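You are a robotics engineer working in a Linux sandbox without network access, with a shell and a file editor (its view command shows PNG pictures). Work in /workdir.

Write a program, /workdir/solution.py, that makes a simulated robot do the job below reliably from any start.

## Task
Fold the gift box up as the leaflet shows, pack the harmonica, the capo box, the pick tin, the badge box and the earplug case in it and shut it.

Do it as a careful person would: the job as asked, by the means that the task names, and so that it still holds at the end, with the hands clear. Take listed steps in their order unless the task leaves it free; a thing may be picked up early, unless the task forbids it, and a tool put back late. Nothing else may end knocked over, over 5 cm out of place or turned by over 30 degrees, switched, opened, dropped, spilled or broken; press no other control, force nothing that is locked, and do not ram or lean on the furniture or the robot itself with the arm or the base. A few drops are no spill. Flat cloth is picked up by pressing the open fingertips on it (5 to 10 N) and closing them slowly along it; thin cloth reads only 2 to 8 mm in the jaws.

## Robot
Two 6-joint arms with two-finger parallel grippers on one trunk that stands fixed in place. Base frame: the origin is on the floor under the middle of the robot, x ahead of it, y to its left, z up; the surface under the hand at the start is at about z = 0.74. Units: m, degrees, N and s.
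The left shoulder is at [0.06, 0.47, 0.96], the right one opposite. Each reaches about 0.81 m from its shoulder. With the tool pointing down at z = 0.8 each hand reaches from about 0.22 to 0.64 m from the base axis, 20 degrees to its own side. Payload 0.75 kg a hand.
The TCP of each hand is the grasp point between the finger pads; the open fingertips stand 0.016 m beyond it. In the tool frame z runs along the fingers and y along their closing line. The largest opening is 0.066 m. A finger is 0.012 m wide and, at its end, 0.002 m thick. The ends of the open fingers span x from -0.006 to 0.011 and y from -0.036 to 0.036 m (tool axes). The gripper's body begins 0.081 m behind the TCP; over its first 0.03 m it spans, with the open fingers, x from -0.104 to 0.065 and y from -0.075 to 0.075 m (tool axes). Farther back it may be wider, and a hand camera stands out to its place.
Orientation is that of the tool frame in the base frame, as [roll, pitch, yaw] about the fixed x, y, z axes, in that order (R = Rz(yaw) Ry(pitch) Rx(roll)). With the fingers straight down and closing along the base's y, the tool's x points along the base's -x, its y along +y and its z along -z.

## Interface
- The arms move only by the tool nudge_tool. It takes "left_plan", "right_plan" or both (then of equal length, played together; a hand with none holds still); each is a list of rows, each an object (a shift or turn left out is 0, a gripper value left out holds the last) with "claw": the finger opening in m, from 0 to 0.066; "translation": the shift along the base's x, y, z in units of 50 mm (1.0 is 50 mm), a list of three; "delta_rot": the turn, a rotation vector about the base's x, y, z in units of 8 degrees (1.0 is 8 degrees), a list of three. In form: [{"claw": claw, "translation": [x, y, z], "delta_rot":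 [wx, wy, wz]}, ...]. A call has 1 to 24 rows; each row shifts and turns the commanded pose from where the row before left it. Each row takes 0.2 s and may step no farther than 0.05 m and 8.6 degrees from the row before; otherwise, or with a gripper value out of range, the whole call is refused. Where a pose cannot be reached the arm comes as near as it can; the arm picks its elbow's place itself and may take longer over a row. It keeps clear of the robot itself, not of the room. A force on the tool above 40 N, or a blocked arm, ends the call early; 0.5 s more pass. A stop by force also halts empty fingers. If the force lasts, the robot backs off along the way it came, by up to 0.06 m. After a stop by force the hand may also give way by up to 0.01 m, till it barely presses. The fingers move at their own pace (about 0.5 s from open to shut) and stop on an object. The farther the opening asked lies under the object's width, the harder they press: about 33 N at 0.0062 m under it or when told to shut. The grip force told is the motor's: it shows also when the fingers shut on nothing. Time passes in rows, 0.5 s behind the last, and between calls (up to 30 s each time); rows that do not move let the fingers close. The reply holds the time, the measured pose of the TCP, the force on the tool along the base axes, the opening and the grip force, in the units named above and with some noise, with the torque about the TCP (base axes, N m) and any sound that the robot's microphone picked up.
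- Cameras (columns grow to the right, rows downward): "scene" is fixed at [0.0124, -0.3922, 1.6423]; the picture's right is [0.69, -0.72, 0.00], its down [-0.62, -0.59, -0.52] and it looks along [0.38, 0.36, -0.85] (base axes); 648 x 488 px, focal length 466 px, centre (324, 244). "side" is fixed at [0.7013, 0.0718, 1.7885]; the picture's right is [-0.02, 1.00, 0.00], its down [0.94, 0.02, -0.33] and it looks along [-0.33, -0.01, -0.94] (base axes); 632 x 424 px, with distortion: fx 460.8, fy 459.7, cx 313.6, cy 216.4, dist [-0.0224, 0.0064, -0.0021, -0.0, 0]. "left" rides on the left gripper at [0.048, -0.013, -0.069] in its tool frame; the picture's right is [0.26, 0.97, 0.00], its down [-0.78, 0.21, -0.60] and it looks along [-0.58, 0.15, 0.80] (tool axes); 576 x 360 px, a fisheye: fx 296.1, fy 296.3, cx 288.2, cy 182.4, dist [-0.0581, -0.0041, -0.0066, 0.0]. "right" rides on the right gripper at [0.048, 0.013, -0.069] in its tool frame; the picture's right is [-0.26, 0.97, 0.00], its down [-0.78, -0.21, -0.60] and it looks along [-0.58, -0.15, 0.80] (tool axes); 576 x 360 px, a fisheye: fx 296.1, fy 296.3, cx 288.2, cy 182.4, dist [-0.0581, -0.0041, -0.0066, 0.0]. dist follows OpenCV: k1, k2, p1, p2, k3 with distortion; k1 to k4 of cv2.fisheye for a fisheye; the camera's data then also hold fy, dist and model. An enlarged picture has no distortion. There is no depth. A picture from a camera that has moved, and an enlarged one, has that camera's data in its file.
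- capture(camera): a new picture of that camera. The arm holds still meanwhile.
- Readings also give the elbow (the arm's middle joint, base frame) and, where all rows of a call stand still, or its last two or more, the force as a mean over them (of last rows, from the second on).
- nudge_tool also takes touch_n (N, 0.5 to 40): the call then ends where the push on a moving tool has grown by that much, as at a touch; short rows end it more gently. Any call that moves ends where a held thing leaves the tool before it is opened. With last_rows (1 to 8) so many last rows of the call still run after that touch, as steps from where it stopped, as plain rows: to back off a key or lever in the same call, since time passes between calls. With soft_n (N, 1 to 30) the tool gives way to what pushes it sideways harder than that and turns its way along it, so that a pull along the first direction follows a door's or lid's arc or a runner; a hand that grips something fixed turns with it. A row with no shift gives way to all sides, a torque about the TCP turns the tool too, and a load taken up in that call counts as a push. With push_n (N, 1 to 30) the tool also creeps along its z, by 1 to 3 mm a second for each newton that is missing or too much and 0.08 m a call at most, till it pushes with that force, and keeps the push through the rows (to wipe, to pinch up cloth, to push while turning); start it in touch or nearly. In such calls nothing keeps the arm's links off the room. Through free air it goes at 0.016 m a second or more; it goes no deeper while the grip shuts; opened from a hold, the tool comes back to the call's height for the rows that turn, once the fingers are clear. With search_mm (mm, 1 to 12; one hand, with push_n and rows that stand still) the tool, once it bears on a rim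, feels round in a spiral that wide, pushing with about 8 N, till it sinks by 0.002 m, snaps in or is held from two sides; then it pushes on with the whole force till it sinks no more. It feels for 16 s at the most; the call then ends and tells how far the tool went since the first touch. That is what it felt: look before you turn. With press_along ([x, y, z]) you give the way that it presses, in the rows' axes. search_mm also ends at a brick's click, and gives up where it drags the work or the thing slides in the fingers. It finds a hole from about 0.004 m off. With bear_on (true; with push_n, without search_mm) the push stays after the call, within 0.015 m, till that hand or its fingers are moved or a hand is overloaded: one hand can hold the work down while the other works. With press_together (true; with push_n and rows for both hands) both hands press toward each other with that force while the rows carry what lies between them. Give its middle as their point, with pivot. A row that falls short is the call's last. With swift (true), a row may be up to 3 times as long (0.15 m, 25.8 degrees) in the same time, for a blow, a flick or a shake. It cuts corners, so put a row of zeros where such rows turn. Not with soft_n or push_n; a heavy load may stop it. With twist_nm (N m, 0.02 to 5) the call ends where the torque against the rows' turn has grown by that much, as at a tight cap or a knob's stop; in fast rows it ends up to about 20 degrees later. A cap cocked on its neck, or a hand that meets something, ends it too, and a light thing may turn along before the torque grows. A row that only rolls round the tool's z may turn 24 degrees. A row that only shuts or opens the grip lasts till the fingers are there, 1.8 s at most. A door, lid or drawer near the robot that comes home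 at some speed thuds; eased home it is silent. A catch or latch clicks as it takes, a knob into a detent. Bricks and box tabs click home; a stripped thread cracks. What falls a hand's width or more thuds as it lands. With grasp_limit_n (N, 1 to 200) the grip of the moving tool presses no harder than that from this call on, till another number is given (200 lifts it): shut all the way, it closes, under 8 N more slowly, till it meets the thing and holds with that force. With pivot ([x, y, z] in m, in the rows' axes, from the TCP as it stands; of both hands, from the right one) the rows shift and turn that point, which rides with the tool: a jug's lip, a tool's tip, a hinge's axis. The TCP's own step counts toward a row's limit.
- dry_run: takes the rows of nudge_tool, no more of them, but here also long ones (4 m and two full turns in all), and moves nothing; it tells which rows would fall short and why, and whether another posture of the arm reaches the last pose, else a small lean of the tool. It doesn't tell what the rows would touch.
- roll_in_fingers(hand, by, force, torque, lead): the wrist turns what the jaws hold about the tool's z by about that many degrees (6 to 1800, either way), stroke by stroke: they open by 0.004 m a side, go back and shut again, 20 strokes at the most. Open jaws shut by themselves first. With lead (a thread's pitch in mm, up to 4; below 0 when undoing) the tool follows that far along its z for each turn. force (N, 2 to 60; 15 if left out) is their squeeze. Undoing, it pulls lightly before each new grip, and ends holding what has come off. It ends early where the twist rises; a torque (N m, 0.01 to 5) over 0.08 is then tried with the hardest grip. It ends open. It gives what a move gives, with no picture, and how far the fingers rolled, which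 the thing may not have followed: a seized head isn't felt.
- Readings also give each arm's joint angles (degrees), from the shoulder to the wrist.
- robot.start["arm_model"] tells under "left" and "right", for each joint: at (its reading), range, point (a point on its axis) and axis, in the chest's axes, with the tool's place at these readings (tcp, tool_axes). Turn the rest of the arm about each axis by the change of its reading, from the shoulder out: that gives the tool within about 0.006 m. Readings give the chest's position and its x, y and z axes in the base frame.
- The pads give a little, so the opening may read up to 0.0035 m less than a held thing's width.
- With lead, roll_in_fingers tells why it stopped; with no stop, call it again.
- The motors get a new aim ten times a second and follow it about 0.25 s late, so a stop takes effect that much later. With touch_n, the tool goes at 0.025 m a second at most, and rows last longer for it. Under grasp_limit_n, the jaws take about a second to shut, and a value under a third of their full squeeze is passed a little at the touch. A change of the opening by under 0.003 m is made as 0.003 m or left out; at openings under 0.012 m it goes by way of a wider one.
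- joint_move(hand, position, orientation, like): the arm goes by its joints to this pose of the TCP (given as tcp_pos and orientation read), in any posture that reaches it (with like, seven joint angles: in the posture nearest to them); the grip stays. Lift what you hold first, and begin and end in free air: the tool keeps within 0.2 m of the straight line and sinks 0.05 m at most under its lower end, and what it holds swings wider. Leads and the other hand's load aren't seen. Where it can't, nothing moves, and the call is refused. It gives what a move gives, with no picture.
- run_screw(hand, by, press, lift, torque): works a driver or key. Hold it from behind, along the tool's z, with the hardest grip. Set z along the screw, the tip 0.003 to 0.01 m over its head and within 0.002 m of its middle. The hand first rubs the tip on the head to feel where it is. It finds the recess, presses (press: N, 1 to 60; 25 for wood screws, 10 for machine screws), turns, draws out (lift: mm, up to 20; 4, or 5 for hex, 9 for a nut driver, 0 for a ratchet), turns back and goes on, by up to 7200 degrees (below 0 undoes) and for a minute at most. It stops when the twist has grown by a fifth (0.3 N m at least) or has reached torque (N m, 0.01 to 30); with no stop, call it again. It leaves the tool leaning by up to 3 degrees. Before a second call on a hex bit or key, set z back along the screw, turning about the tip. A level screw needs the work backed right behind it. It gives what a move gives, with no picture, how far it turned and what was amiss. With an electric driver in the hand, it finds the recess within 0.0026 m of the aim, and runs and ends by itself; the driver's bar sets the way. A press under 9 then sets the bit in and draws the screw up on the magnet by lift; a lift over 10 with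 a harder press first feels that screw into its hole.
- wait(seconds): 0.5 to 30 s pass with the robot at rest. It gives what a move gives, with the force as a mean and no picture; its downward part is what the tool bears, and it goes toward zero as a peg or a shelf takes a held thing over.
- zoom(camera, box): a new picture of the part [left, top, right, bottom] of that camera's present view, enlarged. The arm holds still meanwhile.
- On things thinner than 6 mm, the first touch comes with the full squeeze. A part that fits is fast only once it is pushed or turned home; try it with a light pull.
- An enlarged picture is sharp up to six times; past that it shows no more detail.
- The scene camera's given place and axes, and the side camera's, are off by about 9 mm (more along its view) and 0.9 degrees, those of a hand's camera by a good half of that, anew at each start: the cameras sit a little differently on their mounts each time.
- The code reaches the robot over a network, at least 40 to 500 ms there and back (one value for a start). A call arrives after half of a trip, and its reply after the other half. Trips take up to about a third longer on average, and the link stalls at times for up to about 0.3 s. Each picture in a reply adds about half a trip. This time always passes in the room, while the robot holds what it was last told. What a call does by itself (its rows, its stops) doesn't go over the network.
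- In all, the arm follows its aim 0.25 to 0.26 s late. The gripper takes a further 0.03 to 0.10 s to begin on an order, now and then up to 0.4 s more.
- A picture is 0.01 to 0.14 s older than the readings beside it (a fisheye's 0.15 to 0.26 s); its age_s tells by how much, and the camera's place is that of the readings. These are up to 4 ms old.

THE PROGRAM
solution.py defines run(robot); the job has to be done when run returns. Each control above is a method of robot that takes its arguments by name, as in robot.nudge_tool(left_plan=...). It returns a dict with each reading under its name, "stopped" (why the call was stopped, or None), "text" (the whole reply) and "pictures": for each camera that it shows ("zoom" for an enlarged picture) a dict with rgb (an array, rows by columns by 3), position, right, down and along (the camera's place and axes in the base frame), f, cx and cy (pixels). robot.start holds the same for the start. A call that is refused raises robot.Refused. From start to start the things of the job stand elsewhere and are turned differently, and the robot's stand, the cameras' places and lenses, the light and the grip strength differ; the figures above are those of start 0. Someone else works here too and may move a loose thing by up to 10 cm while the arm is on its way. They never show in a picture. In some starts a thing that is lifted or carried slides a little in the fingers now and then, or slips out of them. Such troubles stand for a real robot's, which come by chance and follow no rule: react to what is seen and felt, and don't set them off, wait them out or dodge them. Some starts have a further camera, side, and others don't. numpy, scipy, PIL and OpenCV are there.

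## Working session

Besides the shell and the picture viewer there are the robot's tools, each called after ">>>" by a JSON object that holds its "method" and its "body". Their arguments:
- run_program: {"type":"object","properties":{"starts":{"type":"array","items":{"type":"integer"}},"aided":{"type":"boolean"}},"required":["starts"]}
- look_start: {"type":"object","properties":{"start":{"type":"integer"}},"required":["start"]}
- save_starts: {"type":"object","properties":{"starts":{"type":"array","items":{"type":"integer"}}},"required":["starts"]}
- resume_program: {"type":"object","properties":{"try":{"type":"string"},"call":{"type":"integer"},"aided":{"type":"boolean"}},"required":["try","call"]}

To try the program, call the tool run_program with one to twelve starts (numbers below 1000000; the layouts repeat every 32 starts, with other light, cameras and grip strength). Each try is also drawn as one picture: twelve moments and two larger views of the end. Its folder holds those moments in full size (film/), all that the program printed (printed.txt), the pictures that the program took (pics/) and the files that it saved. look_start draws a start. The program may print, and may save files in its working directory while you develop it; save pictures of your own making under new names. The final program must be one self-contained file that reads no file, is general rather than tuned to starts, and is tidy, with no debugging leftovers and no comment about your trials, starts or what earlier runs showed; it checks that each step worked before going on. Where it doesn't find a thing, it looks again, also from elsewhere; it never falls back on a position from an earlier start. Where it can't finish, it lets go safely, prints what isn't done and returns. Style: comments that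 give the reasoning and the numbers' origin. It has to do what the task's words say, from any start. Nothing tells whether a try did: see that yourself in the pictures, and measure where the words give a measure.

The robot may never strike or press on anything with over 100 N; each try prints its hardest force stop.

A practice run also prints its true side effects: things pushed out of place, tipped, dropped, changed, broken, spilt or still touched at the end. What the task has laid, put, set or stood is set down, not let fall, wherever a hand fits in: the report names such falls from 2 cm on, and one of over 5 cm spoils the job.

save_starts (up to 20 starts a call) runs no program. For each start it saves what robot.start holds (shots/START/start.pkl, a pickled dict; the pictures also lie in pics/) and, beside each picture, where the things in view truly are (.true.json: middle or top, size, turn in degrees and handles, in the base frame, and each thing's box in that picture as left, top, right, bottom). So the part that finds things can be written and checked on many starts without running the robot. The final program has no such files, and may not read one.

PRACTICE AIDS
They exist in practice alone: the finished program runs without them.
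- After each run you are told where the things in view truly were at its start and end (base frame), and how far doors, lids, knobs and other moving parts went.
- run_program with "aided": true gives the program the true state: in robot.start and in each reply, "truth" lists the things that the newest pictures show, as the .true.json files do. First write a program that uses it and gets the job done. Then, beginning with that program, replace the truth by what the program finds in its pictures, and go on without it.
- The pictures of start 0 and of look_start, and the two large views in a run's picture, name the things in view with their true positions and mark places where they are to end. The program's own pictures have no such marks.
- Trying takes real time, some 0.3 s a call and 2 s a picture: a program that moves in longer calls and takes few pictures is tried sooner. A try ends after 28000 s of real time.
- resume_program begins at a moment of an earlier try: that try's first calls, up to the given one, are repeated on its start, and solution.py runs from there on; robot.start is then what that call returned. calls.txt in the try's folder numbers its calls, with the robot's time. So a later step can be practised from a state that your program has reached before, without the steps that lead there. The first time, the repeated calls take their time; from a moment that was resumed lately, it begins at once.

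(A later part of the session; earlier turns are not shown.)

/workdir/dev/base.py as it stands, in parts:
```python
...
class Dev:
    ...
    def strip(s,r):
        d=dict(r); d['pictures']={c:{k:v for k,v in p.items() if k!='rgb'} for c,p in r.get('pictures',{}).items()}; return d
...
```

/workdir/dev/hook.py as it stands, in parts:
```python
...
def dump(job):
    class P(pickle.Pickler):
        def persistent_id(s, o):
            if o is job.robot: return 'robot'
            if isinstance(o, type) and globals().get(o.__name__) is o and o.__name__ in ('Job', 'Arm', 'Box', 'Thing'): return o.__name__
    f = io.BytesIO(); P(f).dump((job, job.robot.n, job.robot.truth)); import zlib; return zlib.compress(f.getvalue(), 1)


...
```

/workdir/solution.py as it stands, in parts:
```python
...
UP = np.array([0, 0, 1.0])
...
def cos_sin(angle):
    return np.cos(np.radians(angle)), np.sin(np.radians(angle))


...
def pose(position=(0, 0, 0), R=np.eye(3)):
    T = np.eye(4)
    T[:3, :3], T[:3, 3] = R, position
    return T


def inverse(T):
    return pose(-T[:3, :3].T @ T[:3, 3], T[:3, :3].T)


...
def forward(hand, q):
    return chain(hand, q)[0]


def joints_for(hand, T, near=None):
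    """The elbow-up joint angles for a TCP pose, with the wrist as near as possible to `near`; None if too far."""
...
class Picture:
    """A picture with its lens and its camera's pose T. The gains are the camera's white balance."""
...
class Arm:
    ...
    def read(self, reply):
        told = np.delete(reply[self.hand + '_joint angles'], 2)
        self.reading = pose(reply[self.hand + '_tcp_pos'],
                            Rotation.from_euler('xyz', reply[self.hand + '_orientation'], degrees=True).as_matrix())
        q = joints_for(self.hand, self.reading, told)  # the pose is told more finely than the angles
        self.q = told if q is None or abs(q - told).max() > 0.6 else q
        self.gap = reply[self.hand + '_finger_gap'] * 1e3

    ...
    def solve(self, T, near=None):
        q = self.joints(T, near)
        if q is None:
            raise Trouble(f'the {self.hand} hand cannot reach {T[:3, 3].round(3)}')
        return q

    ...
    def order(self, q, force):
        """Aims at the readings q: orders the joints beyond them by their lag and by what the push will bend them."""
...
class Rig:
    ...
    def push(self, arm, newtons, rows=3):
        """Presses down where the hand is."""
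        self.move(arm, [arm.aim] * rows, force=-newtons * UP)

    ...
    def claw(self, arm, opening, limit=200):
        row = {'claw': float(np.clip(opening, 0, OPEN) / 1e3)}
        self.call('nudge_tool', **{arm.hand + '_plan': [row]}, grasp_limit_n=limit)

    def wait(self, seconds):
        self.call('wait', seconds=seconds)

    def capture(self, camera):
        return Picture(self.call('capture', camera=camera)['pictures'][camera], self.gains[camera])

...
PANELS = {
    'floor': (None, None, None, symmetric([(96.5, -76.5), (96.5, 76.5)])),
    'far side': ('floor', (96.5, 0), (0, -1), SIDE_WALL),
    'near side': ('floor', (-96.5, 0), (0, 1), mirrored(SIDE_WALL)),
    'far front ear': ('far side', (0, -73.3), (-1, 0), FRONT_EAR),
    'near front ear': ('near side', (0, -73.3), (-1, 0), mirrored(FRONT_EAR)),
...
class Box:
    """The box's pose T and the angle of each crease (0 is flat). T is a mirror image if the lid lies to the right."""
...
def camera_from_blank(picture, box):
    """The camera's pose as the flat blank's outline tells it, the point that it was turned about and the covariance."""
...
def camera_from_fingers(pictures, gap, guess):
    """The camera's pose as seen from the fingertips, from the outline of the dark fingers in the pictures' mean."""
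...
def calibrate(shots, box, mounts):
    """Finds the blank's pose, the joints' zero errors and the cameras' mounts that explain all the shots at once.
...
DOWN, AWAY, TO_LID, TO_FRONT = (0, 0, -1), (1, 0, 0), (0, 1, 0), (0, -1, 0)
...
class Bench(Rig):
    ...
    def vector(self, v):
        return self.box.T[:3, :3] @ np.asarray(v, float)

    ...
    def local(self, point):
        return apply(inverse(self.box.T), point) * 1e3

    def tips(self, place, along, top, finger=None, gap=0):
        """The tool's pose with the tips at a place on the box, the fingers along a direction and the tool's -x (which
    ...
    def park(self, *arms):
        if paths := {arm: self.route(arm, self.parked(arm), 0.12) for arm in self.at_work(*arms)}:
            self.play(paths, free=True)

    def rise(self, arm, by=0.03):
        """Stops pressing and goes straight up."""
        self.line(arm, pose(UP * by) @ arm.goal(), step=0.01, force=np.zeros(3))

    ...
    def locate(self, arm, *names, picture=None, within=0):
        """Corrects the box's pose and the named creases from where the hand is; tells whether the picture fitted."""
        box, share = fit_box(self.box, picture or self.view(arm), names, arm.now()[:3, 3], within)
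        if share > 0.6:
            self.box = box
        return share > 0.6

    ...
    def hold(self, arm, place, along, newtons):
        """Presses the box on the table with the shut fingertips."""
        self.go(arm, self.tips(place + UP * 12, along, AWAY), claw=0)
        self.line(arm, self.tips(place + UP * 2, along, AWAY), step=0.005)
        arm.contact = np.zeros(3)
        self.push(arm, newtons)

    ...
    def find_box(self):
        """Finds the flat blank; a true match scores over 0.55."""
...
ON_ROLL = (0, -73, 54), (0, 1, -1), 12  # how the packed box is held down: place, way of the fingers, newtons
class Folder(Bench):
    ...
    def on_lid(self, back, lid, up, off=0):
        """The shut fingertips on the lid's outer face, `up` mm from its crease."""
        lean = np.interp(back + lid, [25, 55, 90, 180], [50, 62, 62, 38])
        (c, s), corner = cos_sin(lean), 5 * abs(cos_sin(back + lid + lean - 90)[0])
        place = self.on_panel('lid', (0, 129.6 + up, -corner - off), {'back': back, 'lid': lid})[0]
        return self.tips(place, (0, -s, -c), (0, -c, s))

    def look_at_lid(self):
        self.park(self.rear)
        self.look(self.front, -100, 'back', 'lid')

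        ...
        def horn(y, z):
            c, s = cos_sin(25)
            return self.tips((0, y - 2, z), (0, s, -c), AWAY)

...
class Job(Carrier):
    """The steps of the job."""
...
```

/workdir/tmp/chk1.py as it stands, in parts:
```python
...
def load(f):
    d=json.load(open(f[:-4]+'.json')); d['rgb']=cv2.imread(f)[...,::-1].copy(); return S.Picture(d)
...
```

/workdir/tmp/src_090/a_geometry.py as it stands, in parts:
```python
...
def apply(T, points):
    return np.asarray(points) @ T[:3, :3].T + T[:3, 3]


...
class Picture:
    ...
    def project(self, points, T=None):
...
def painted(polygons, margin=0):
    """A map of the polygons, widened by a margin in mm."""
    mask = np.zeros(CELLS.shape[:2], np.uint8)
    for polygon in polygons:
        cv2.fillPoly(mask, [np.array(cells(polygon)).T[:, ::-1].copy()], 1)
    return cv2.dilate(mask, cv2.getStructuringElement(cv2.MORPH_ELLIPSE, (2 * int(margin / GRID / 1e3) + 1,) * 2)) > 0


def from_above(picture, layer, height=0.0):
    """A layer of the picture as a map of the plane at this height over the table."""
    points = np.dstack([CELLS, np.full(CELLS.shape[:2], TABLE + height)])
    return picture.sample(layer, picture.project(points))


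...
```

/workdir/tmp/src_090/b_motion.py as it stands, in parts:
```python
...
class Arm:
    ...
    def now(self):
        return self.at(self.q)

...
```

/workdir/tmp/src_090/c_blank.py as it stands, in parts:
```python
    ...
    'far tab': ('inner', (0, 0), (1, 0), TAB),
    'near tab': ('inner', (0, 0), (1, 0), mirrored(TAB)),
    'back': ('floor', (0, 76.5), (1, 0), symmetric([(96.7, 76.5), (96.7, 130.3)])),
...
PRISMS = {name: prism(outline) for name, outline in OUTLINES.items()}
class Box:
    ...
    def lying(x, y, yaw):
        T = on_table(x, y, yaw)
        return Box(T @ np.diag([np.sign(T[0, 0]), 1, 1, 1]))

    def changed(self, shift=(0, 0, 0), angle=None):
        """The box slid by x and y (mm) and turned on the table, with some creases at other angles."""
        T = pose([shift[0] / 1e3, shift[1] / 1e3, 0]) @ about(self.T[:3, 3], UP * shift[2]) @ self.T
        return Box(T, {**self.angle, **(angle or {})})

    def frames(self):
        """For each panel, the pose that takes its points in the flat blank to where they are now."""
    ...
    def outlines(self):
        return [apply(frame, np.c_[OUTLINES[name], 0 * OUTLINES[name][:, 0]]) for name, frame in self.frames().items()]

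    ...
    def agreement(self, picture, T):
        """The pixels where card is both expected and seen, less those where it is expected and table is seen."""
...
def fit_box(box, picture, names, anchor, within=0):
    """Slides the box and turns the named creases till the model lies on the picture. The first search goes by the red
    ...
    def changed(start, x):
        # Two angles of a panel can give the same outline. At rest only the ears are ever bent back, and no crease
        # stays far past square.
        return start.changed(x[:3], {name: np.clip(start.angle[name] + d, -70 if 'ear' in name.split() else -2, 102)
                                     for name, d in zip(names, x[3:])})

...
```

View /workdir/tmp/a.png

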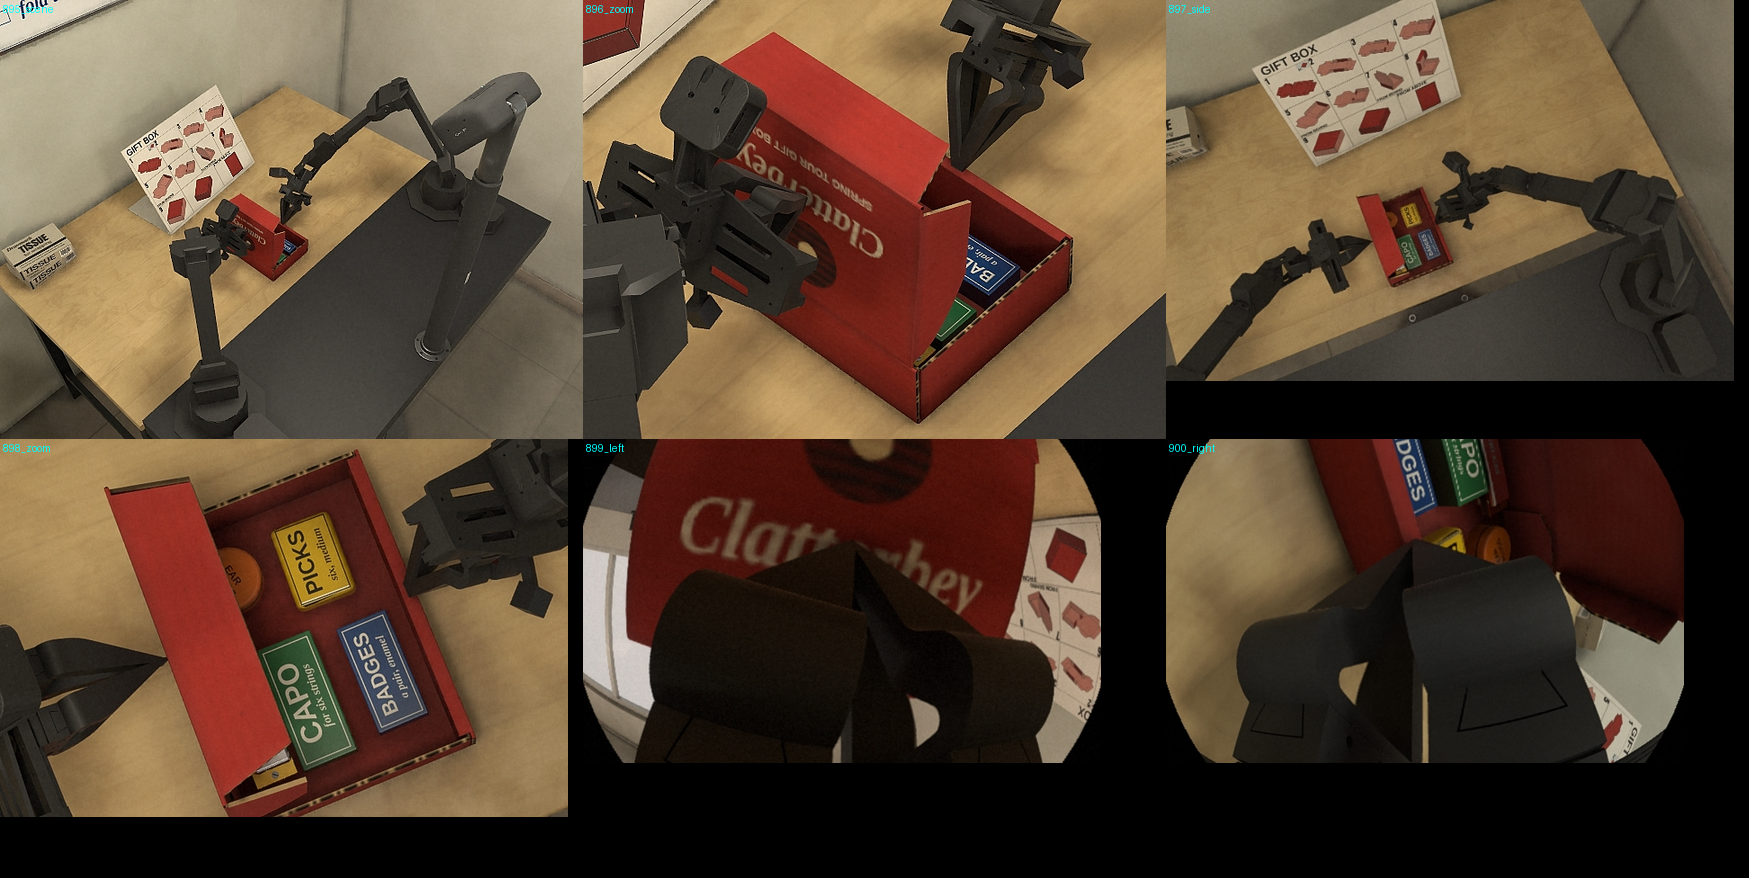

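```bash
cd /workdir && cat > tmp/lidlog.py <<'E'
import glob,pickle,numpy as np,re,sys
np.set_printoptions(precision=0,suppress=True,linewidth=200)
for f in sorted(glob.glob('runs/07[4-9]*/log.pkl')+glob.glob('runs/08*/log.pkl')):
    L=pickle.load(open(f,'rb')); src=open(f[:-7]+'solution.py').read().split('\n'); out={}; horn=[]
    for e in L:
        st=[s for s in e['stack'] if s.startswith('close_lid')]
        if st and 'arms' in e:
            line=src[int(st[0].split(':')[1])-1].strip(); front='right' if e['box'][0][1,1]>0 else 'left'; a=e['arms'][front]
            at=a['at'][1:]
            if 'ON_ROLL' in line: out['hold']=at
            if '55, 128' in line and 'swung' not in out: out['swung']=at
            if 'rise(front' in line and 'rose' not in out: out['rose']=at
            if '-120, 70' in line and 'away' not in out: out['away']=at
            if 'horn(y' in line: horn.append(a['err'][1]*np.sign(e['box'][0][1,1]))
        if out and 'fit' in e and any(s.startswith('opening') for s in e['stack']):
            out['moved']=re.search(r'moved (\[.*?\])',e['fit'])[1]; break
    if out: print(f[5:8],f[14:-8],' '.join(f'{k}{v}' for k,v in out.items()),'horn',np.array(horn).min().round() if horn else '')
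E
python3 tmp/lidlog.py | cut -c1-150; grep -n "def from_above" -A12 src/a_geometry.py; grep -n "def painted" -A10 src/a_geometry.py; grep -n "def colours" -A32 src/a_geometry.py
```

```text
074 57 swung[-72.  58.] rose[-73.  59.] away[-118.   71.] moved[-0.1  1.7] horn -0.0
074 59 swung[-73.  56.] rose[-73.  57.] away[-119.   71.] moved[-0.5  3.9] horn -1.0
074 60 swung[-72.  58.] rose[-73.  58.] away[-118.   69.] moved[0.5 0.3] horn -2.0
074 61 swung[-71.  58.] rose[-72.  59.] away[-120.   70.] moved[0.1 1.5] horn -3.0
074 63 swung[-72.  58.] rose[-73.  59.] away[-120.   71.] moved[-0.2  1.2] horn -2.0
074 64 swung[-72.  59.] rose[-73.  59.] away[-120.   70.] moved[0.5 1.1] horn -2.0
074 66 swung[-73.  57.] rose[-74.  58.] away[-119.   68.] moved[-0.8  1.9] horn -3.0
074 70 swung[-72.  58.] rose[-72.  59.] away[-119.   70.] moved[0.7 0.3] horn -3.0
074 75 swung[-72.  57.] rose[-72.  57.] away[-120.   68.] moved[0.2 3.4] horn -3.0
074 78 swung[-72.  57.] rose[-73.  58.] away[-121.   71.] moved[-1.1  1.2] horn -3.0
074 81 swung[-70.  58.] rose[-71.  58.] away[-117.   71.] moved[0.4 2.6] horn -0.0
074 83 swung[-72.  58.] rose[-72.  59.] away[-120.   73.] moved[0.6 0.5] horn -2.0
075 107 swung[-71.  57.] rose[-73.  58.] away[-119.   68.] moved[0.1 2.8] horn -3.0
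075 67 swung[-72.  58.] rose[-72.  59.] away[-120.   70.] moved[0.8 3.7] horn -3.0
075 68 swung[-71.  58.] rose[-72.  59.] away[-120.   70.] moved[0.2 0.5] horn -3.0
075 69 swung[-75.  59.] rose[-76.  58.] away[-119.   67.] moved[-2.5  0.8] horn -2.0
075 71 swung[-72.  58.] rose[-72.  59.] away[-118.   70.] moved[0.  1.8] horn -2.0
075 72 swung[-72.  58.] rose[-74.  59.] away[-119.   68.] moved[1.9 3.5] horn -3.0
075 73 swung[-72.  58.] rose[-71.  58.] away[-116.   71.] moved[0.7 1.5] horn -2.0
075 74 swung[-71.  59.] rose[-73.  59.] away[-120.   70.] moved[0.6 0.9] horn -3.0
075 76 swung[-73.  57.] rose[-73.  57.] away[-119.   71.] moved[-0.3  2. ] horn -2.0
075 80 swung[-72.  57.] rose[-72.  58.] away[-120.   69.] moved[-0.6  1.8] horn -1.0
075 84 swung[-71.  58.] rose[-72.  58.] away[-119.   71.] moved[ 0.7 -3.2] horn -1.0
075 94 swung[-71.  57.] rose[-72.  58.] away[-119.   68.] moved[ 0.3 -0.8] horn -0.0
076 101 swung[-70.  58.] rose[-72.  59.] away[-120.   68.] moved[-0.7  2. ] horn -4.0
076 109 swung[-72.  58.] rose[-74.  59.] away[-117.   70.] moved[-0.4  0.5] horn -3.0
076 111 swung[-72.  58.] rose[-73.  59.] away[-119.   69.] moved[-0.9  0.8] horn -2.0
076 114 swung[-72.  57.] rose[-73.  58.] away[-119.   70.] moved[0.3 1.9] horn -3.0
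076 117 swung[-70.  58.] rose[-70.  58.] away[-114.   67.] moved[0.1 0.8] horn -3.0
076 118 swung[-72.  57.] rose[-72.  57.] away[-118.   70.] moved[0.2 1.7] horn -3.0
076 119 swung[-72.  57.] rose[-71.  58.] away[-118.   69.] moved[-0.1  2.1] horn -2.0
076 120 swung[-71.  57.] rose[-72.  58.] away[-116.   71.] moved[-0.2  1.4] horn -3.0
076 122 swung[-73.  57.] rose[-74.  58.] away[-119.   72.] moved[-0.6  1.9] horn -3.0
076 140 swung[-72.  57.] rose[-72.  58.] away[-116.   71.] moved[-1.7  3.3] horn -2.0
076 97 swung[-72.  57.] rose[-71.  59.] away[-118.   71.] moved[0.2 2.5] horn -2.0
078 139 hold[-73.  56.] swung[-73.  56.] rose[-75.  57.] away[-120.   72.] moved[0.7 3.7] horn -3.0
079 139 hold[-73.  56.] swung[-73.  56.] rose[-75.  57.] away[-118.   70.] moved[-0.5  3. ] horn -2.0
224:def from_above(picture, layer, height=0.0):
225-    """A layer of the picture as a map of the plane at this height over the table."""
226-    points = np.dstack([CELLS, np.full(CELLS.shape[:2], TABLE + height)])
227-    return picture.sample(layer, picture.project(points))
228-
229-
230-def white_balance(picture):
231-    """The gains that take a camera's colour cast out, from a wide view of the table. Spots on it are wood unless they
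232-    are dark, burnt out, as red as card or as pale as paper."""
233-    spots = from_above(picture, picture.smooth)[(abs(CELLS - (0.48, 0)) < (0.22, 0.5)).all(2)]
234-    tint = np.log((spots + 6) / (spots[:, 1:2] + 6))
235-    wood = (spots[:, 1] > 0.55 * np.percentile(spots[:, 1], 95)) & (spots.max(1) < 250)
236-    wood &= (tint[:, 0] < 0.56) & (tint[:, 2] < -0.1)
216:def painted(polygons, margin=0):
217-    """A map of the polygons, widened by a margin in mm."""
218-    mask = np.zeros(CELLS.shape[:2], np.uint8)
219-    for polygon in polygons:
220-        cv2.fillPoly(mask, [np.array(cells(polygon)).T[:, ::-1].copy()], 1)
221-    return cv2.dilate(mask, cv2.getStructuringElement(cv2.MORPH_ELLIPSE, (2 * int(margin / GRID / 1e3) + 1,) * 2)) > 0
222-
223-
224-def from_above(picture, layer, height=0.0):
225-    """A layer of the picture as a map of the plane at this height over the table."""
226-    points = np.dstack([CELLS, np.full(CELLS.shape[:2], TABLE + height)])
188:def colours(image, burnt):
189-    """Masks of the colours that matter. They are told from the table's wood by the logarithms of red over green and
190-    blue over green, which shade and exposure leave alone. The bounds lie midway between the materials: card (0.7, 0.2),
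191-    orange (0.4, -0.45), yellow (0, -0.8), green (-0.5, 0.05), blue (-0.4, 0.6), steel (-0.1, 0.27). Where the red is
192-    burnt out, things look less red than they are, so none counts as less red than wood, which fades toward white."""
193-    red, green, blue = np.log(image + 6).transpose(2, 0, 1)
194-    a, b = red - green, blue - green
195-    woody = (a > 0.03) & (a < 0.32) & (b > -0.55) & (b < -0.21) & (green > 4.1)
196-    wood = [np.median(c[woody]) for c in (a, b, green)] if woody.sum() > 500 else (*WOOD[::2], 5.0)
197-    a, b = np.maximum(a - wood[0], np.where(burnt, 0, -np.inf)), b - wood[1]
198-    dark = (np.log(image.max(2) + 6) < wood[2] - 0.95) & (a > -0.45) & (a < 0.7)  # strong colours show even in shade
199-    table = (np.hypot(a - 0.01, b) < 0.1) | (burnt & (a < 0.05) & (b > 0) & (b < 0.22))
200-    found = {'card': (a > 0.42) & (b > -0.08), 'orange': (a > np.where(burnt, 0.11, 0.25)) & (b < -0.15),
201-             'yellow': (abs(a) < 0.2) & (b < -0.3), 'green': (a < -0.2) & (b < -0.9 * a),
202-             'blue': (a < -0.1) & (b > 0.38), 'pale': (a > -0.22) & (a < 0.02) & (b > 0.13) & (b < 0.4) & ~table,
203-             'wood': table, 'brass': (a > 0.04) & (a < 0.35) & (a - b > 0.17) & (b < 0)}
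204-    return {'dark': dark, **{name: mask & ~dark for name, mask in found.items()}}
205-
206-
207-GRID = 0.002  # the cell of the maps of the table, which cover the arms' whole reach on it
208-CELLS = np.stack(np.meshgrid(np.arange(0.1, 0.86, GRID), np.arange(-0.7, 0.7, GRID), indexing='ij'), -1)
209-
210-
211-def cells(points):
212-    index = np.clip(np.round((np.asarray(points)[..., :2] - CELLS[0, 0]) / GRID), 0, np.array(CELLS.shape[:2]) - 1)
213-    return tuple(np.moveaxis(index.astype('i'), -1, 0))
214-
215-
216-def painted(polygons, margin=0):
217-    """A map of the polygons, widened by a margin in mm."""
218-    mask = np.zeros(CELLS.shape[:2], np.uint8)
219-    for polygon in polygons:
220-        cv2.fillPoly(mask, [np.array(cells(polygon)).T[:, ::-1].copy()], 1)
```

>>> {"method": "save_starts", "body": {"starts": [246]}}

```text
shots/246: start.pkl, pics/000_scene.true.json, pics/000_right.true.json, pics/000_left.true.json, pics/000_side.true.json
```

```bash
cd /workdir && cat > tmp/rebuild.py <<'E'
import sys,json,glob,pickle,os
sys.path.insert(0,'/workdir')
import numpy as np, cv2
import solution as N
np.set_printoptions(suppress=True,linewidth=160,precision=3)
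def data(f):
    d=json.load(open(f[:-4]+'.json')); d['rgb']=cv2.imread(f)[...,::-1].copy(); return d
def pics(run): return sorted(glob.glob(f'/workdir/runs/{run}/pics/*.png'),key=lambda f:int(os.path.basename(f).split('_')[0]))
class Fake:
    def __init__(s,n): s.start=pickle.load(open(f'/workdir/shots/{n}/start.pkl','rb'))
def load(job,told,f):
    hand=f[:-4].split('_')[-1]; p=N.Picture(data(f),job.gains[hand]); arm=job.arms[hand]
    arm.q=N.joints_for(hand,p.T@N.inverse(told[hand]),None); return arm,p
def rebuild(run,n):
    job=N.Job(Fake(n)); job.find_box(); told={h:a.camera for h,a in job.arms.items()}; ref=N.Box(job.box.T); shots=[]; tips={}
    F=[f for f in pics(run) if '/000_' not in f]
    for hand,arm in job.arms.items():
        P=[]
        for f in [f for f in F if hand in f][:7]:
            _,p=load(job,told,f); p.T=ref.T@N.inverse(job.box.T)@N.forward(hand,arm.q+arm.zero)@arm.camera; P.append(p)
            if shot:=N.camera_from_blank(p,ref):
                shots.append((hand,arm.q,*shot)); job.box.T,found=N.calibrate(shots,ref,told)
                for o in job.arms.values(): o.zero,o.camera=found[o.hand]
        tips[hand],share=N.camera_from_fingers(P,0.066,N.pose([-0.004,0,-N.TIPS])@told[hand]); print(hand,len(shots),share)
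    for h,a in job.arms.items(): a.tool=a.camera@N.inverse(tips[h])
    print(job.box.T[:2,3])
    pickle.dump(dict(told=told,gains=job.gains,arms={h:(a.zero,a.camera,a.tool) for h,a in job.arms.items()}),open(f'/workdir/tmp/cal{n}.pkl','wb'))
if __name__=='__main__': rebuild(sys.argv[1],int(sys.argv[2]))
E
ls shots/246 && time python3 tmp/rebuild.py 090_start246 246
```

```text
pics
start.pkl
left 7 1.0
right 14 1.0
[ 0.426 -0.112]
real	0m13.023s
user	0m12.235s
sys	0m0.281s
```

```bash
cd /workdir && cat > tmp/chk12.py <<'E'
from rebuild import *
from itertools import product
C=pickle.load(open('/workdir/tmp/cal246.pkl','rb')); job=N.Job(Fake(246))
for h,a in job.arms.items(): a.zero,a.camera,a.tool=C['arms'][h]
A={n:90 for n in N.PANELS if n not in ('floor','far tab','near tab','back','lid','flap')}; A.update(flap=72)
def pic(k):
    arm,p=load(job,C['told'],f'/workdir/runs/090_start246/pics/{k}.png'); p.T=N.forward(arm.hand,arm.q+arm.zero)@arm.camera; return arm,p
def draw(p,b):
    im=p.rgb[...,::-1].copy()
    for n,F in b.frames().items():
        for u in p.project(N.apply(F,N.PRISMS[n][1][:,:3])): cv2.circle(im,tuple(np.round(u).astype(int)),1,(255,255,0),-1)
    return im
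if __name__=='__main__':
  ims=[]
  for k,xy,starts in (('884_right',(0.381,-0.012),[(45,5)]),('921_right',(0.381,-0.012),[(85,55),(45,30)]),('954_right',(0.392,-0.066),[(87,88),(45,30)])):
    arm,p=pic(k)
    for back,lid in starts:
        b0=N.Box(N.Box.lying(*xy,1).T,{**A,'back':back,'lid':lid})
        b,share=N.fit_box(b0,p,('back','lid'),arm.now()[:3,3]); ims.append(draw(p,b))
        packed=N.from_above(p,(p.colour['green']|p.colour['blue']).astype('f'),0.02)[N.painted(b.outlines()[:1])].mean()
        print(k,(back,lid),'->',b.T[:2,3],round(b.angle['back']),round(b.angle['lid']),round(share,2),'agree',b.agreement(p,p.T),'packed',round(packed,3))
    G=sorted(((b.changed(angle={'back':u,'lid':v}).agreement(p,p.T),u,v) for u,v in product(range(15,91,15),range(0,91,15))),reverse=True); print(G[:6])
  cv2.imwrite('/workdir/tmp/a.png',np.vstack([np.hstack(ims[:3]),np.hstack(ims[3:]+[0*ims[0]])]))
E
cd tmp && python3 chk12.py
```

```text
884_right (45, 5) -> [ 0.379 -0.013] 39 -2 0.79 agree 9825.0 packed 0.16
[(9823.0, 30, 15), (9808.0, 15, 30), (9769.0, 30, 0), (9746.0, 15, 45), (9724.0, 45, 0), (9700.0, 30, 30)]
921_right (85, 55) -> [ 0.394 -0.071] 36 42 0.92 agree 8127.0 packed 0.141
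921_right (45, 30) -> [ 0.394 -0.071] 43 24 0.96 agree 7806.0 packed 0.14
[(8168.0, 45, 30), (7890.0, 45, 45), (7855.0, 60, 15), (7825.0, 30, 45), (7802.0, 30, 60), (7729.0, 60, 0)]
954_right (87, 88) -> [ 0.393 -0.07 ] 76 102 0.98 agree 4371.0 packed 0.164
954_right (45, 30) -> [ 0.394 -0.071] 51 54 0.97 agree 6266.0 packed 0.162
[(6238.0, 60, 45), (6134.0, 75, 30), (6068.0, 45, 60), (5848.0, 90, 0), (5803.0, 90, 15), (5694.0, 30, 75)]
```

View /workdir/tmp/a.png

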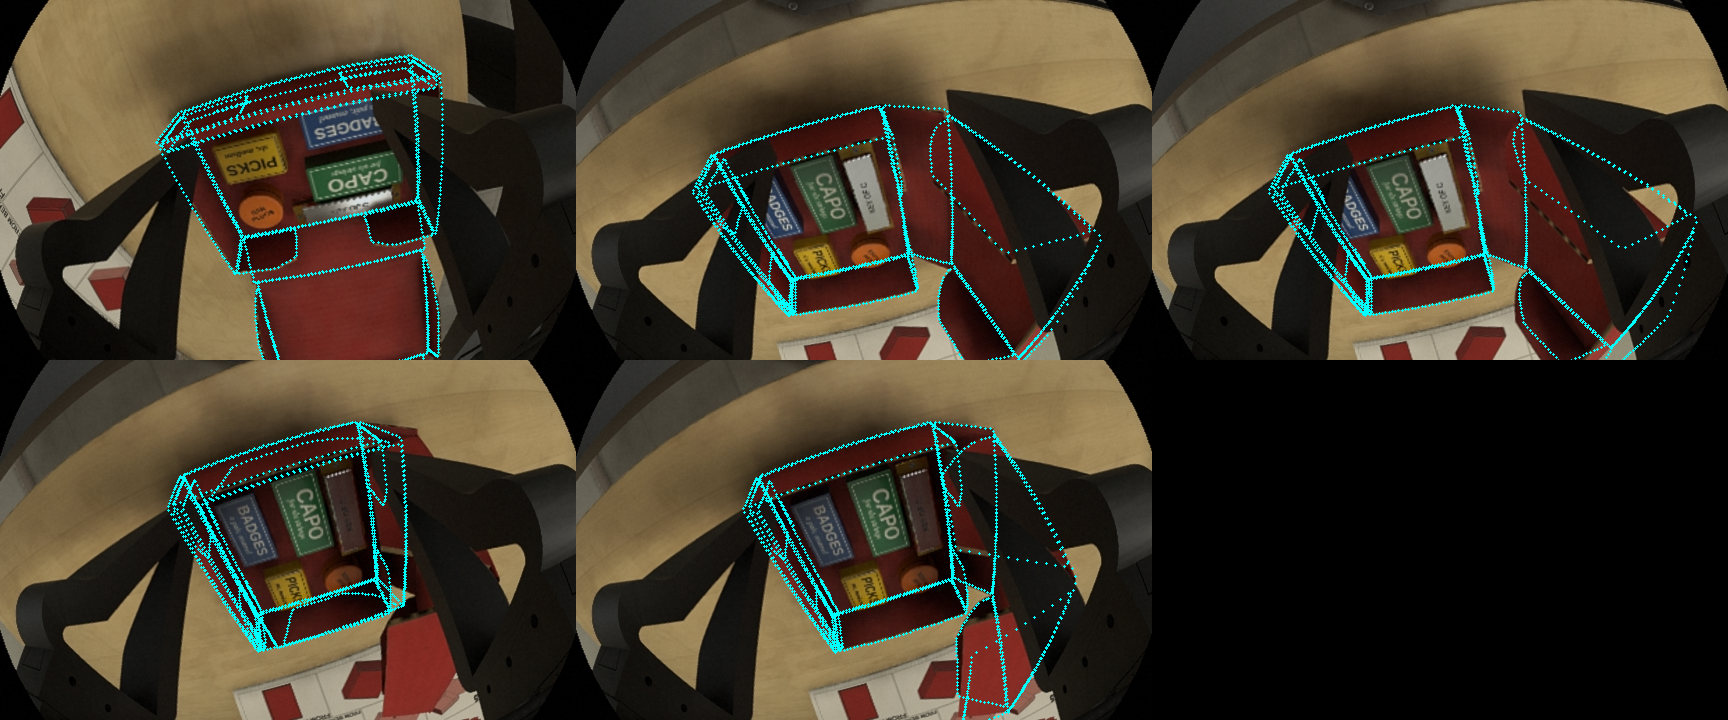

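```bash
cd /workdir && cat > dev/exp246.py <<'E'


import pickle
np.set_printoptions(precision=1, suppress=True, linewidth=200)
def setup(robot):
    class Fake: start = pickle.load(open('/workdir/shots/246/start.pkl', 'rb'))
    C = pickle.load(open('/workdir/tmp/cal246.pkl', 'rb')); job = Job(Fake); job.robot = robot
    for h, a in job.arms.items():
        a.zero, a.camera, a.tool = C['arms'][h]; a.read(robot.start)
    job.front, job.rear = job.arms['right'], job.arms['left']
    A = {n: 90 for n in PANELS if n not in ('floor', 'far tab', 'near tab')}; A.update(flap=72, back=39, lid=-2)
    job.box = Box(Box.lying(0.379, -0.013, 2).T, A)
    def pretend(arm, goals, force):
        arm.aim = arm.solve(goals[0], arm.q)
        for q in arm.line(goals[1:], 0.005): arm.order(q, np.zeros(3))
        arm.force = force; arm.command = arm.order(arm.aim, force)
    pretend(job.front, [job.tips(ON_ROLL[0] + UP * up, ON_ROLL[1], AWAY) for up in (30, 2)], -12 * UP)
    pretend(job.rear, [job.on_lid(a, 3, 85) for a in (74, 82, 90)], np.zeros(3))
    job.box.angle.update(back=85, lid=55)
    return job
def tell(job, what):
    T = {t['name']: t for t in job.robot.capture(camera='side')['truth']}
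    print(what, 'box', np.array(T['gift box']['centre'][:2]) * 1e3 if 'gift box' in T else None, [T.get('gift box ' + n, {}).get('now') for n in ('back wall', 'lid', 'lid flap')],
          'front', job.local(job.front.now()[:3, 3]), 'rear', job.local(job.rear.now()[:3, 3]))
def run(robot):
    self = job = setup(robot); front, rear, bias = job.front, job.rear, 0
    def lower(angle):
        nonlocal bias
        (c, s), (run, rise) = cos_sin(50), cos_sin(angle)
        goal = self.tips((0, -32, 57.6 + (108.5 * run + 1.5) / rise), (0, -s, -c), (0, -c, s))
        for _ in range(2):
            self.line(rear, pose(UP * bias) @ goal, step=0.006)
            high = rear.now()[2, 3] - goal[2, 3]
            if high < 0.002 or bias - high < -0.015:
                break
            bias -= high
    tell(job, 'start')
    self.line(rear, *(self.on_lid(90, angle, 85) for angle in np.r_[8:53:6, 57])); tell(job, 'swung')
    self.line(rear, self.on_lid(90, 55, 128), step=0.01); tell(job, 'slid')
    lower(58); tell(job, 'lower58')
    if STEEP:
        self.line(front, self.tips((0, -80, 70), (0, 1, -1), AWAY), step=0.006, force=np.zeros(3)); tell(job, 'rose')
    else:
        self.rise(front, 0.002); tell(job, 'rose')
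    self.line(front, self.tips((0, -120, 70), (0, 1, -1), AWAY)); tell(job, 'away')
    self.box.angle.update(back=88, lid=58)
    before = self.box; ok = self.locate(front, 'lid'); print('locate', ok, (self.box.T - before.T)[:2, 3] * 1e3, self.box.angle['lid']); self.box = before
    lower(66); tell(job, 'lower66')
STEEP = False
E
cat tmp/solution_090.py dev/exp246.py > solution.py
```

```text
(no output)
```

>>> {"method": "resume_program", "body": {"try": "090_start246", "call": 825, "aided": true}}

```text
start 246: the program ran to its end; ended at 1879 s after 16 calls; force stops 0; side effects: gift box roll is still touched; gift box lid is still touched; picture: runs/094_start246/film.png
truly, at the start (base frame, m): gift box middle [0.416, -0.112, 0.741], turned 22.0 degrees; harmonica middle [0.612, -0.356, 0.75], turned -111.0 degrees; gift box inside top [0.415, -0.11, 0.743], turned 22.0 degrees; capo box middle [0.471, -0.401, 0.75], turned 64.0 degrees; pick tin middle [0.376, -0.442, 0.749], turned 51.0 degrees; badge box middle [0.342, 0.383, 0.749], turned 129.0 degrees; earplug case middle [0.573, 0.208, 0.75], turned -147.0 degrees; gift box lid middle [0.34, 0.074, 0.741], turned to 0.0 degrees (shut 90.0, open 0.0); gift box back wall middle [0.377, -0.016, 0.741], turned to -0.0 degrees (shut 90.0, open 0.0); gift box lid flap middle [0.305, 0.161, 0.741], turned to 0.0 degrees (shut 90.0, open 0.0); gift box right lid wing middle [0.443, 0.12, 0.741], turned to 0.0 degrees (shut 90.0, open 0.0); gift box left lid wing middle [0.235, 0.035, 0.741], turned to 0.0 degrees (shut 90.0, open 0.0); gift box right back ear middle [0.491, 0.03, 0.741], turned to 0.0 degrees (shut 90.0, open 0.0); gift box left back ear middle [0.263, -0.064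, 0.741], turned to 0.0 degrees (shut 90.0, open 0.0); gift box right side middle [0.53, -0.065, 0.741], turned to 0.0 degrees (shut 90.0, open 0.0); gift box left side middle [0.302, -0.159, 0.741], turned to 0.0 degrees (shut 90.0, open 0.0)
truly, at the end (base frame, m): gift box middle [0.369, -0.064, 0.747], turned 1.0 degrees; harmonica middle [0.347, -0.017, 0.755], turned -178.0 degrees; gift box inside top [0.369, -0.062, 0.749], turned 1.0 degrees; capo box middle [0.336, -0.053, 0.758], turned 1.0 degrees; pick tin middle [0.419, -0.088, 0.76], turned -1.0 degrees; badge box middle [0.336, -0.104, 0.761], turned 2.0 degrees; earplug case middle [0.427, -0.033, 0.757], turned -165.0 degrees; gift box wall top middle [0.37, -0.133, 0.806], turned to 90.6 degrees (shut 90.0, open 0.0); gift box lid middle [0.369, -0.04, 0.839], turned to 55.8 degrees (shut 90.0, open 0.0); gift box front wall middle [0.37, -0.139, 0.78], turned to 89.5 degrees (shut 90.0, open 0.0); gift box inner wall middle [0.37, -0.131, 0.78], turned to 88.6 degrees (shut 90.0, open 0.0); gift box lid flap middle [0.37, -0.114, 0.87], turned to 74.2 degrees (shut 90.0, open 0.0); gift box back wall middle [0.368, 0.014, 0.768], turned to 90.4 degrees (shut 90.0, open 0.0); gift box left lid wing middle [0.277, -0.057, 0.825], turned to 88.9 degrees (shut 90.0, open 0.0); gift box right back ear middle [0.435, 0.012, 0.768], turned to 90.0 degrees (shut 90.0, open 0.0); gift box left back ear middle [0.301, 0.01, 0.768], turned to 90.0 degrees (shut 90.0, open 0.0)
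truly, parts that move: gift box lid turns from 90 (shut) to 0 (open) degrees: 0 at the start, 0 to 58.3 on the way, 55.8 at the end; gift box back wall turns from 90 (shut) to 0 (open) degrees: -0 at the start, -0 to 90.5 on the way, 90.4 at the end; gift box lid flap turns from 90 (shut) to 0 (open) degrees: 0 at the start, 0 to 74.2 on the way, 74.2 at the end; gift box right lid wing turns from 90 (shut) to 0 (open) degrees: 0 at the start, 0 to 95.1 on the way, 95.1 at the end; gift box left lid wing turns from 90 (shut) to 0 (open) degrees: 0 at the start, 0 to 88.9 on the way, 88.9 at the end; gift box right back ear turns from 90 (shut) to 0 (open) degrees: 0 at the start, 0 to 90 on the way, 90 at the end; gift box left back ear turns from 90 (shut) to 0 (open) degrees: 0 at the start, 0 to 90 on the way, 90 at the end; gift box right side turns from 90 (shut) to 0 (open) degrees: 0 at the start, 0 to 89.6 on the way, 89.6 at the end
start box [371. -12.] [90.0, 5.0, 74.2] front [  0.9 -72.   55.5] rear [  3.   74.9 142.4]
swung box [371. -12.] [90.5, 55.1, 74.2] front [  1.  -72.   55.5] rear [  4.4   6.2 107.6]
slid box [371. -12.] [None, 53.8, 74.2] front [  1.  -72.   55.5] rear [  2.6 -27.7 134.1]
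lower58 box [371. -12.] [None, 58.0, 74.2] front [  1.  -71.9  55.5] rear [  2.8 -32.9 127.1]
rose box [371. -12.] [None, 58.3, 74.2] front [  0.8 -72.4  55.6] rear [  2.8 -32.5 126.1]
away box [370. -63.] [86.5, 52.0, 74.2] front [  -1.3 -118.9   66.1] rear [  2.4 -32.7 125.8]
locate True [ -1.3 -42.7] 47.049517711292474
lower66 box [369. -64.] [90.4, 55.8, 74.2] front [  -1.4 -120.1   66.9] rear [  2.9 -33.3 108.2]
```

```bash
cd /workdir && (cat tmp/solution_090.py dev/exp246.py; echo "STEEP = True") > solution.py
```

```text
(no output)
```

>>> {"method": "resume_program", "body": {"try": "090_start246", "call": 825, "aided": true}}

```text
start 246: the program ran to its end; ended at 1879 s after 16 calls; force stops 0; side effects: gift box roll is still touched; gift box lid is still touched; picture: runs/095_start246/film.png
truly, at the start (base frame, m): gift box middle [0.416, -0.112, 0.741], turned 22.0 degrees; harmonica middle [0.612, -0.356, 0.75], turned -111.0 degrees; gift box inside top [0.415, -0.11, 0.743], turned 22.0 degrees; capo box middle [0.471, -0.401, 0.75], turned 64.0 degrees; pick tin middle [0.376, -0.442, 0.749], turned 51.0 degrees; badge box middle [0.342, 0.383, 0.749], turned 129.0 degrees; earplug case middle [0.573, 0.208, 0.75], turned -147.0 degrees; gift box lid middle [0.34, 0.074, 0.741], turned to 0.0 degrees (shut 90.0, open 0.0); gift box back wall middle [0.377, -0.016, 0.741], turned to -0.0 degrees (shut 90.0, open 0.0); gift box lid flap middle [0.305, 0.161, 0.741], turned to 0.0 degrees (shut 90.0, open 0.0); gift box right lid wing middle [0.443, 0.12, 0.741], turned to 0.0 degrees (shut 90.0, open 0.0); gift box left lid wing middle [0.235, 0.035, 0.741], turned to 0.0 degrees (shut 90.0, open 0.0);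 gift box right back ear middle [0.491, 0.03, 0.741], turned to 0.0 degrees (shut 90.0, open 0.0); gift box left back ear middle [0.263, -0.064, 0.741], turned to 0.0 degrees (shut 90.0, open 0.0); gift box right side middle [0.53, -0.065, 0.741], turned to 0.0 degrees (shut 90.0, open 0.0); gift box left side middle [0.302, -0.159, 0.741], turned to 0.0 degrees (shut 90.0, open 0.0)
truly, at the end (base frame, m): gift box middle [0.369, -0.064, 0.747], turned 1.0 degrees; harmonica middle [0.346, -0.016, 0.755], turned -178.0 degrees; gift box inside top [0.369, -0.062, 0.749], turned 1.0 degrees; capo box middle [0.335, -0.053, 0.758], turned 2.0 degrees; pick tin middle [0.419, -0.087, 0.76], turned 0.0 degrees; badge box middle [0.336, -0.104, 0.761], turned 2.0 degrees; earplug case middle [0.426, -0.032, 0.756], turned -165.0 degrees; gift box wall top middle [0.37, -0.133, 0.806], turned to 90.9 degrees (shut 90.0, open 0.0); gift box lid middle [0.368, -0.041, 0.838], turned to 56.1 degrees (shut 90.0, open 0.0); gift box front wall middle [0.37, -0.139, 0.78], turned to 89.5 degrees (shut 90.0, open 0.0); gift box inner wall middle [0.37, -0.132, 0.779], turned to 88.3 degrees (shut 90.0, open 0.0); gift box lid flap middle [0.37, -0.115, 0.869], turned to 74.2 degrees (shut 90.0, open 0.0); gift box back wall middle [0.367, 0.014, 0.768], turned to 90.5 degrees (shut 90.0, open 0.0); gift box left lid wing middle [0.276, -0.058, 0.824], turned to 88.9 degrees (shut 90.0, open 0.0); gift box right back ear middle [0.435, 0.012, 0.768], turned to 90.0 degrees (shut 90.0, open 0.0); gift box left back ear middle [0.3, 0.01, 0.768], turned to 90.0 degrees (shut 90.0, open 0.0)
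truly, parts that move: gift box lid turns from 90 (shut) to 0 (open) degrees: 0 at the start, 0 to 59.6 on the way, 56.1 at the end; gift box back wall turns from 90 (shut) to 0 (open) degrees: -0 at the start, -0 to 90.5 on the way, 90.5 at the end; gift box lid flap turns from 90 (shut) to 0 (open) degrees: 0 at the start, 0 to 74.2 on the way, 74.2 at the end; gift box right lid wing turns from 90 (shut) to 0 (open) degrees: 0 at the start, 0 to 95.1 on the way, 95.1 at the end; gift box left lid wing turns from 90 (shut) to 0 (open) degrees: 0 at the start, 0 to 88.9 on the way, 88.9 at the end; gift box right back ear turns from 90 (shut) to 0 (open) degrees: 0 at the start, 0 to 90 on the way, 90 at the end; gift box left back ear turns from 90 (shut) to 0 (open) degrees: 0 at the start, 0 to 90 on the way, 90 at the end; gift box right side turns from 90 (shut) to 0 (open) degrees: 0 at the start, 0 to 89.6 on the way, 89.6 at the end
start box [371. -12.] [90.0, 5.0, 74.2] front [  0.9 -72.   55.5] rear [  3.   74.9 142.4]
swung box [371. -12.] [90.5, 55.3, 74.2] front [  1.  -72.   55.5] rear [  4.3   6.  108.1]
slid box [371. -12.] [None, 53.7, 74.2] front [  1.  -72.   55.5] rear [  2.8 -27.3 134. ]
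lower58 box [371. -12.] [None, 58.0, 74.2] front [  1.  -71.9  55.5] rear [  3.2 -32.5 126.9]
rose box [368. -23.] [None, 59.6, 74.2] front [ -2.  -80.9  63.6] rear [  2.8 -32.2 125.1]
away box [369. -63.] [86.5, 52.2, 74.2] front [  -1.4 -119.3   66. ] rear [  2.5 -32.3 124.5]
locate True [ 17.3 -28.3] 46.30606926989773
lower66 box [369. -64.] [90.5, 56.1, 74.2] front [  -1.6 -120.2   66.8] rear [  2.9 -33.1 107.1]
```

```bash
cd /workdir && cat > dev/exp246b.py <<'E'
def run(robot):
    self = job = setup(robot); front, rear = job.front, job.rear
    self.line(rear, pose(self.vector((0, 0.05, 0.02))) @ rear.goal()); self.box.angle.update(back=45, lid=5); self.park(rear); tell(job, 'rear away')
    self.push(front, 0)
    self.line(front, self.tips((0, -73, 57), (0, 0.1, -1), AWAY), angle=4); tell(job, 'upright')
    self.claw(front, 8); tell(job, 'opened')
    self.rise(front, 0.03); tell(job, 'rose')
    self.look_at_lid(); print(self.box.T[:2, 3] * 1e3, self.box.angle['back'], self.box.angle['lid'])
    for y in (-65, -67, -69, -71, -73, -74.5, -76):
        self.hold(front, (0, y, 54), (0, 1, -1), 12); self.wait(6); tell(job, f'held {y}')
        self.line(front, self.tips((0, y - 7, 70), (0, 1, -1), AWAY), step=0.006, force=np.zeros(3)); tell(job, '   rose')
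        self.line(front, self.tips((0, y - 7, 70), (0, 0.1, -1), AWAY), angle=4); self.claw(front, 8); self.rise(front, 0.03)
        self.look_at_lid()
E
cat tmp/solution_090.py dev/exp246.py dev/exp246b.py > solution.py
```

```text
(no output)
```

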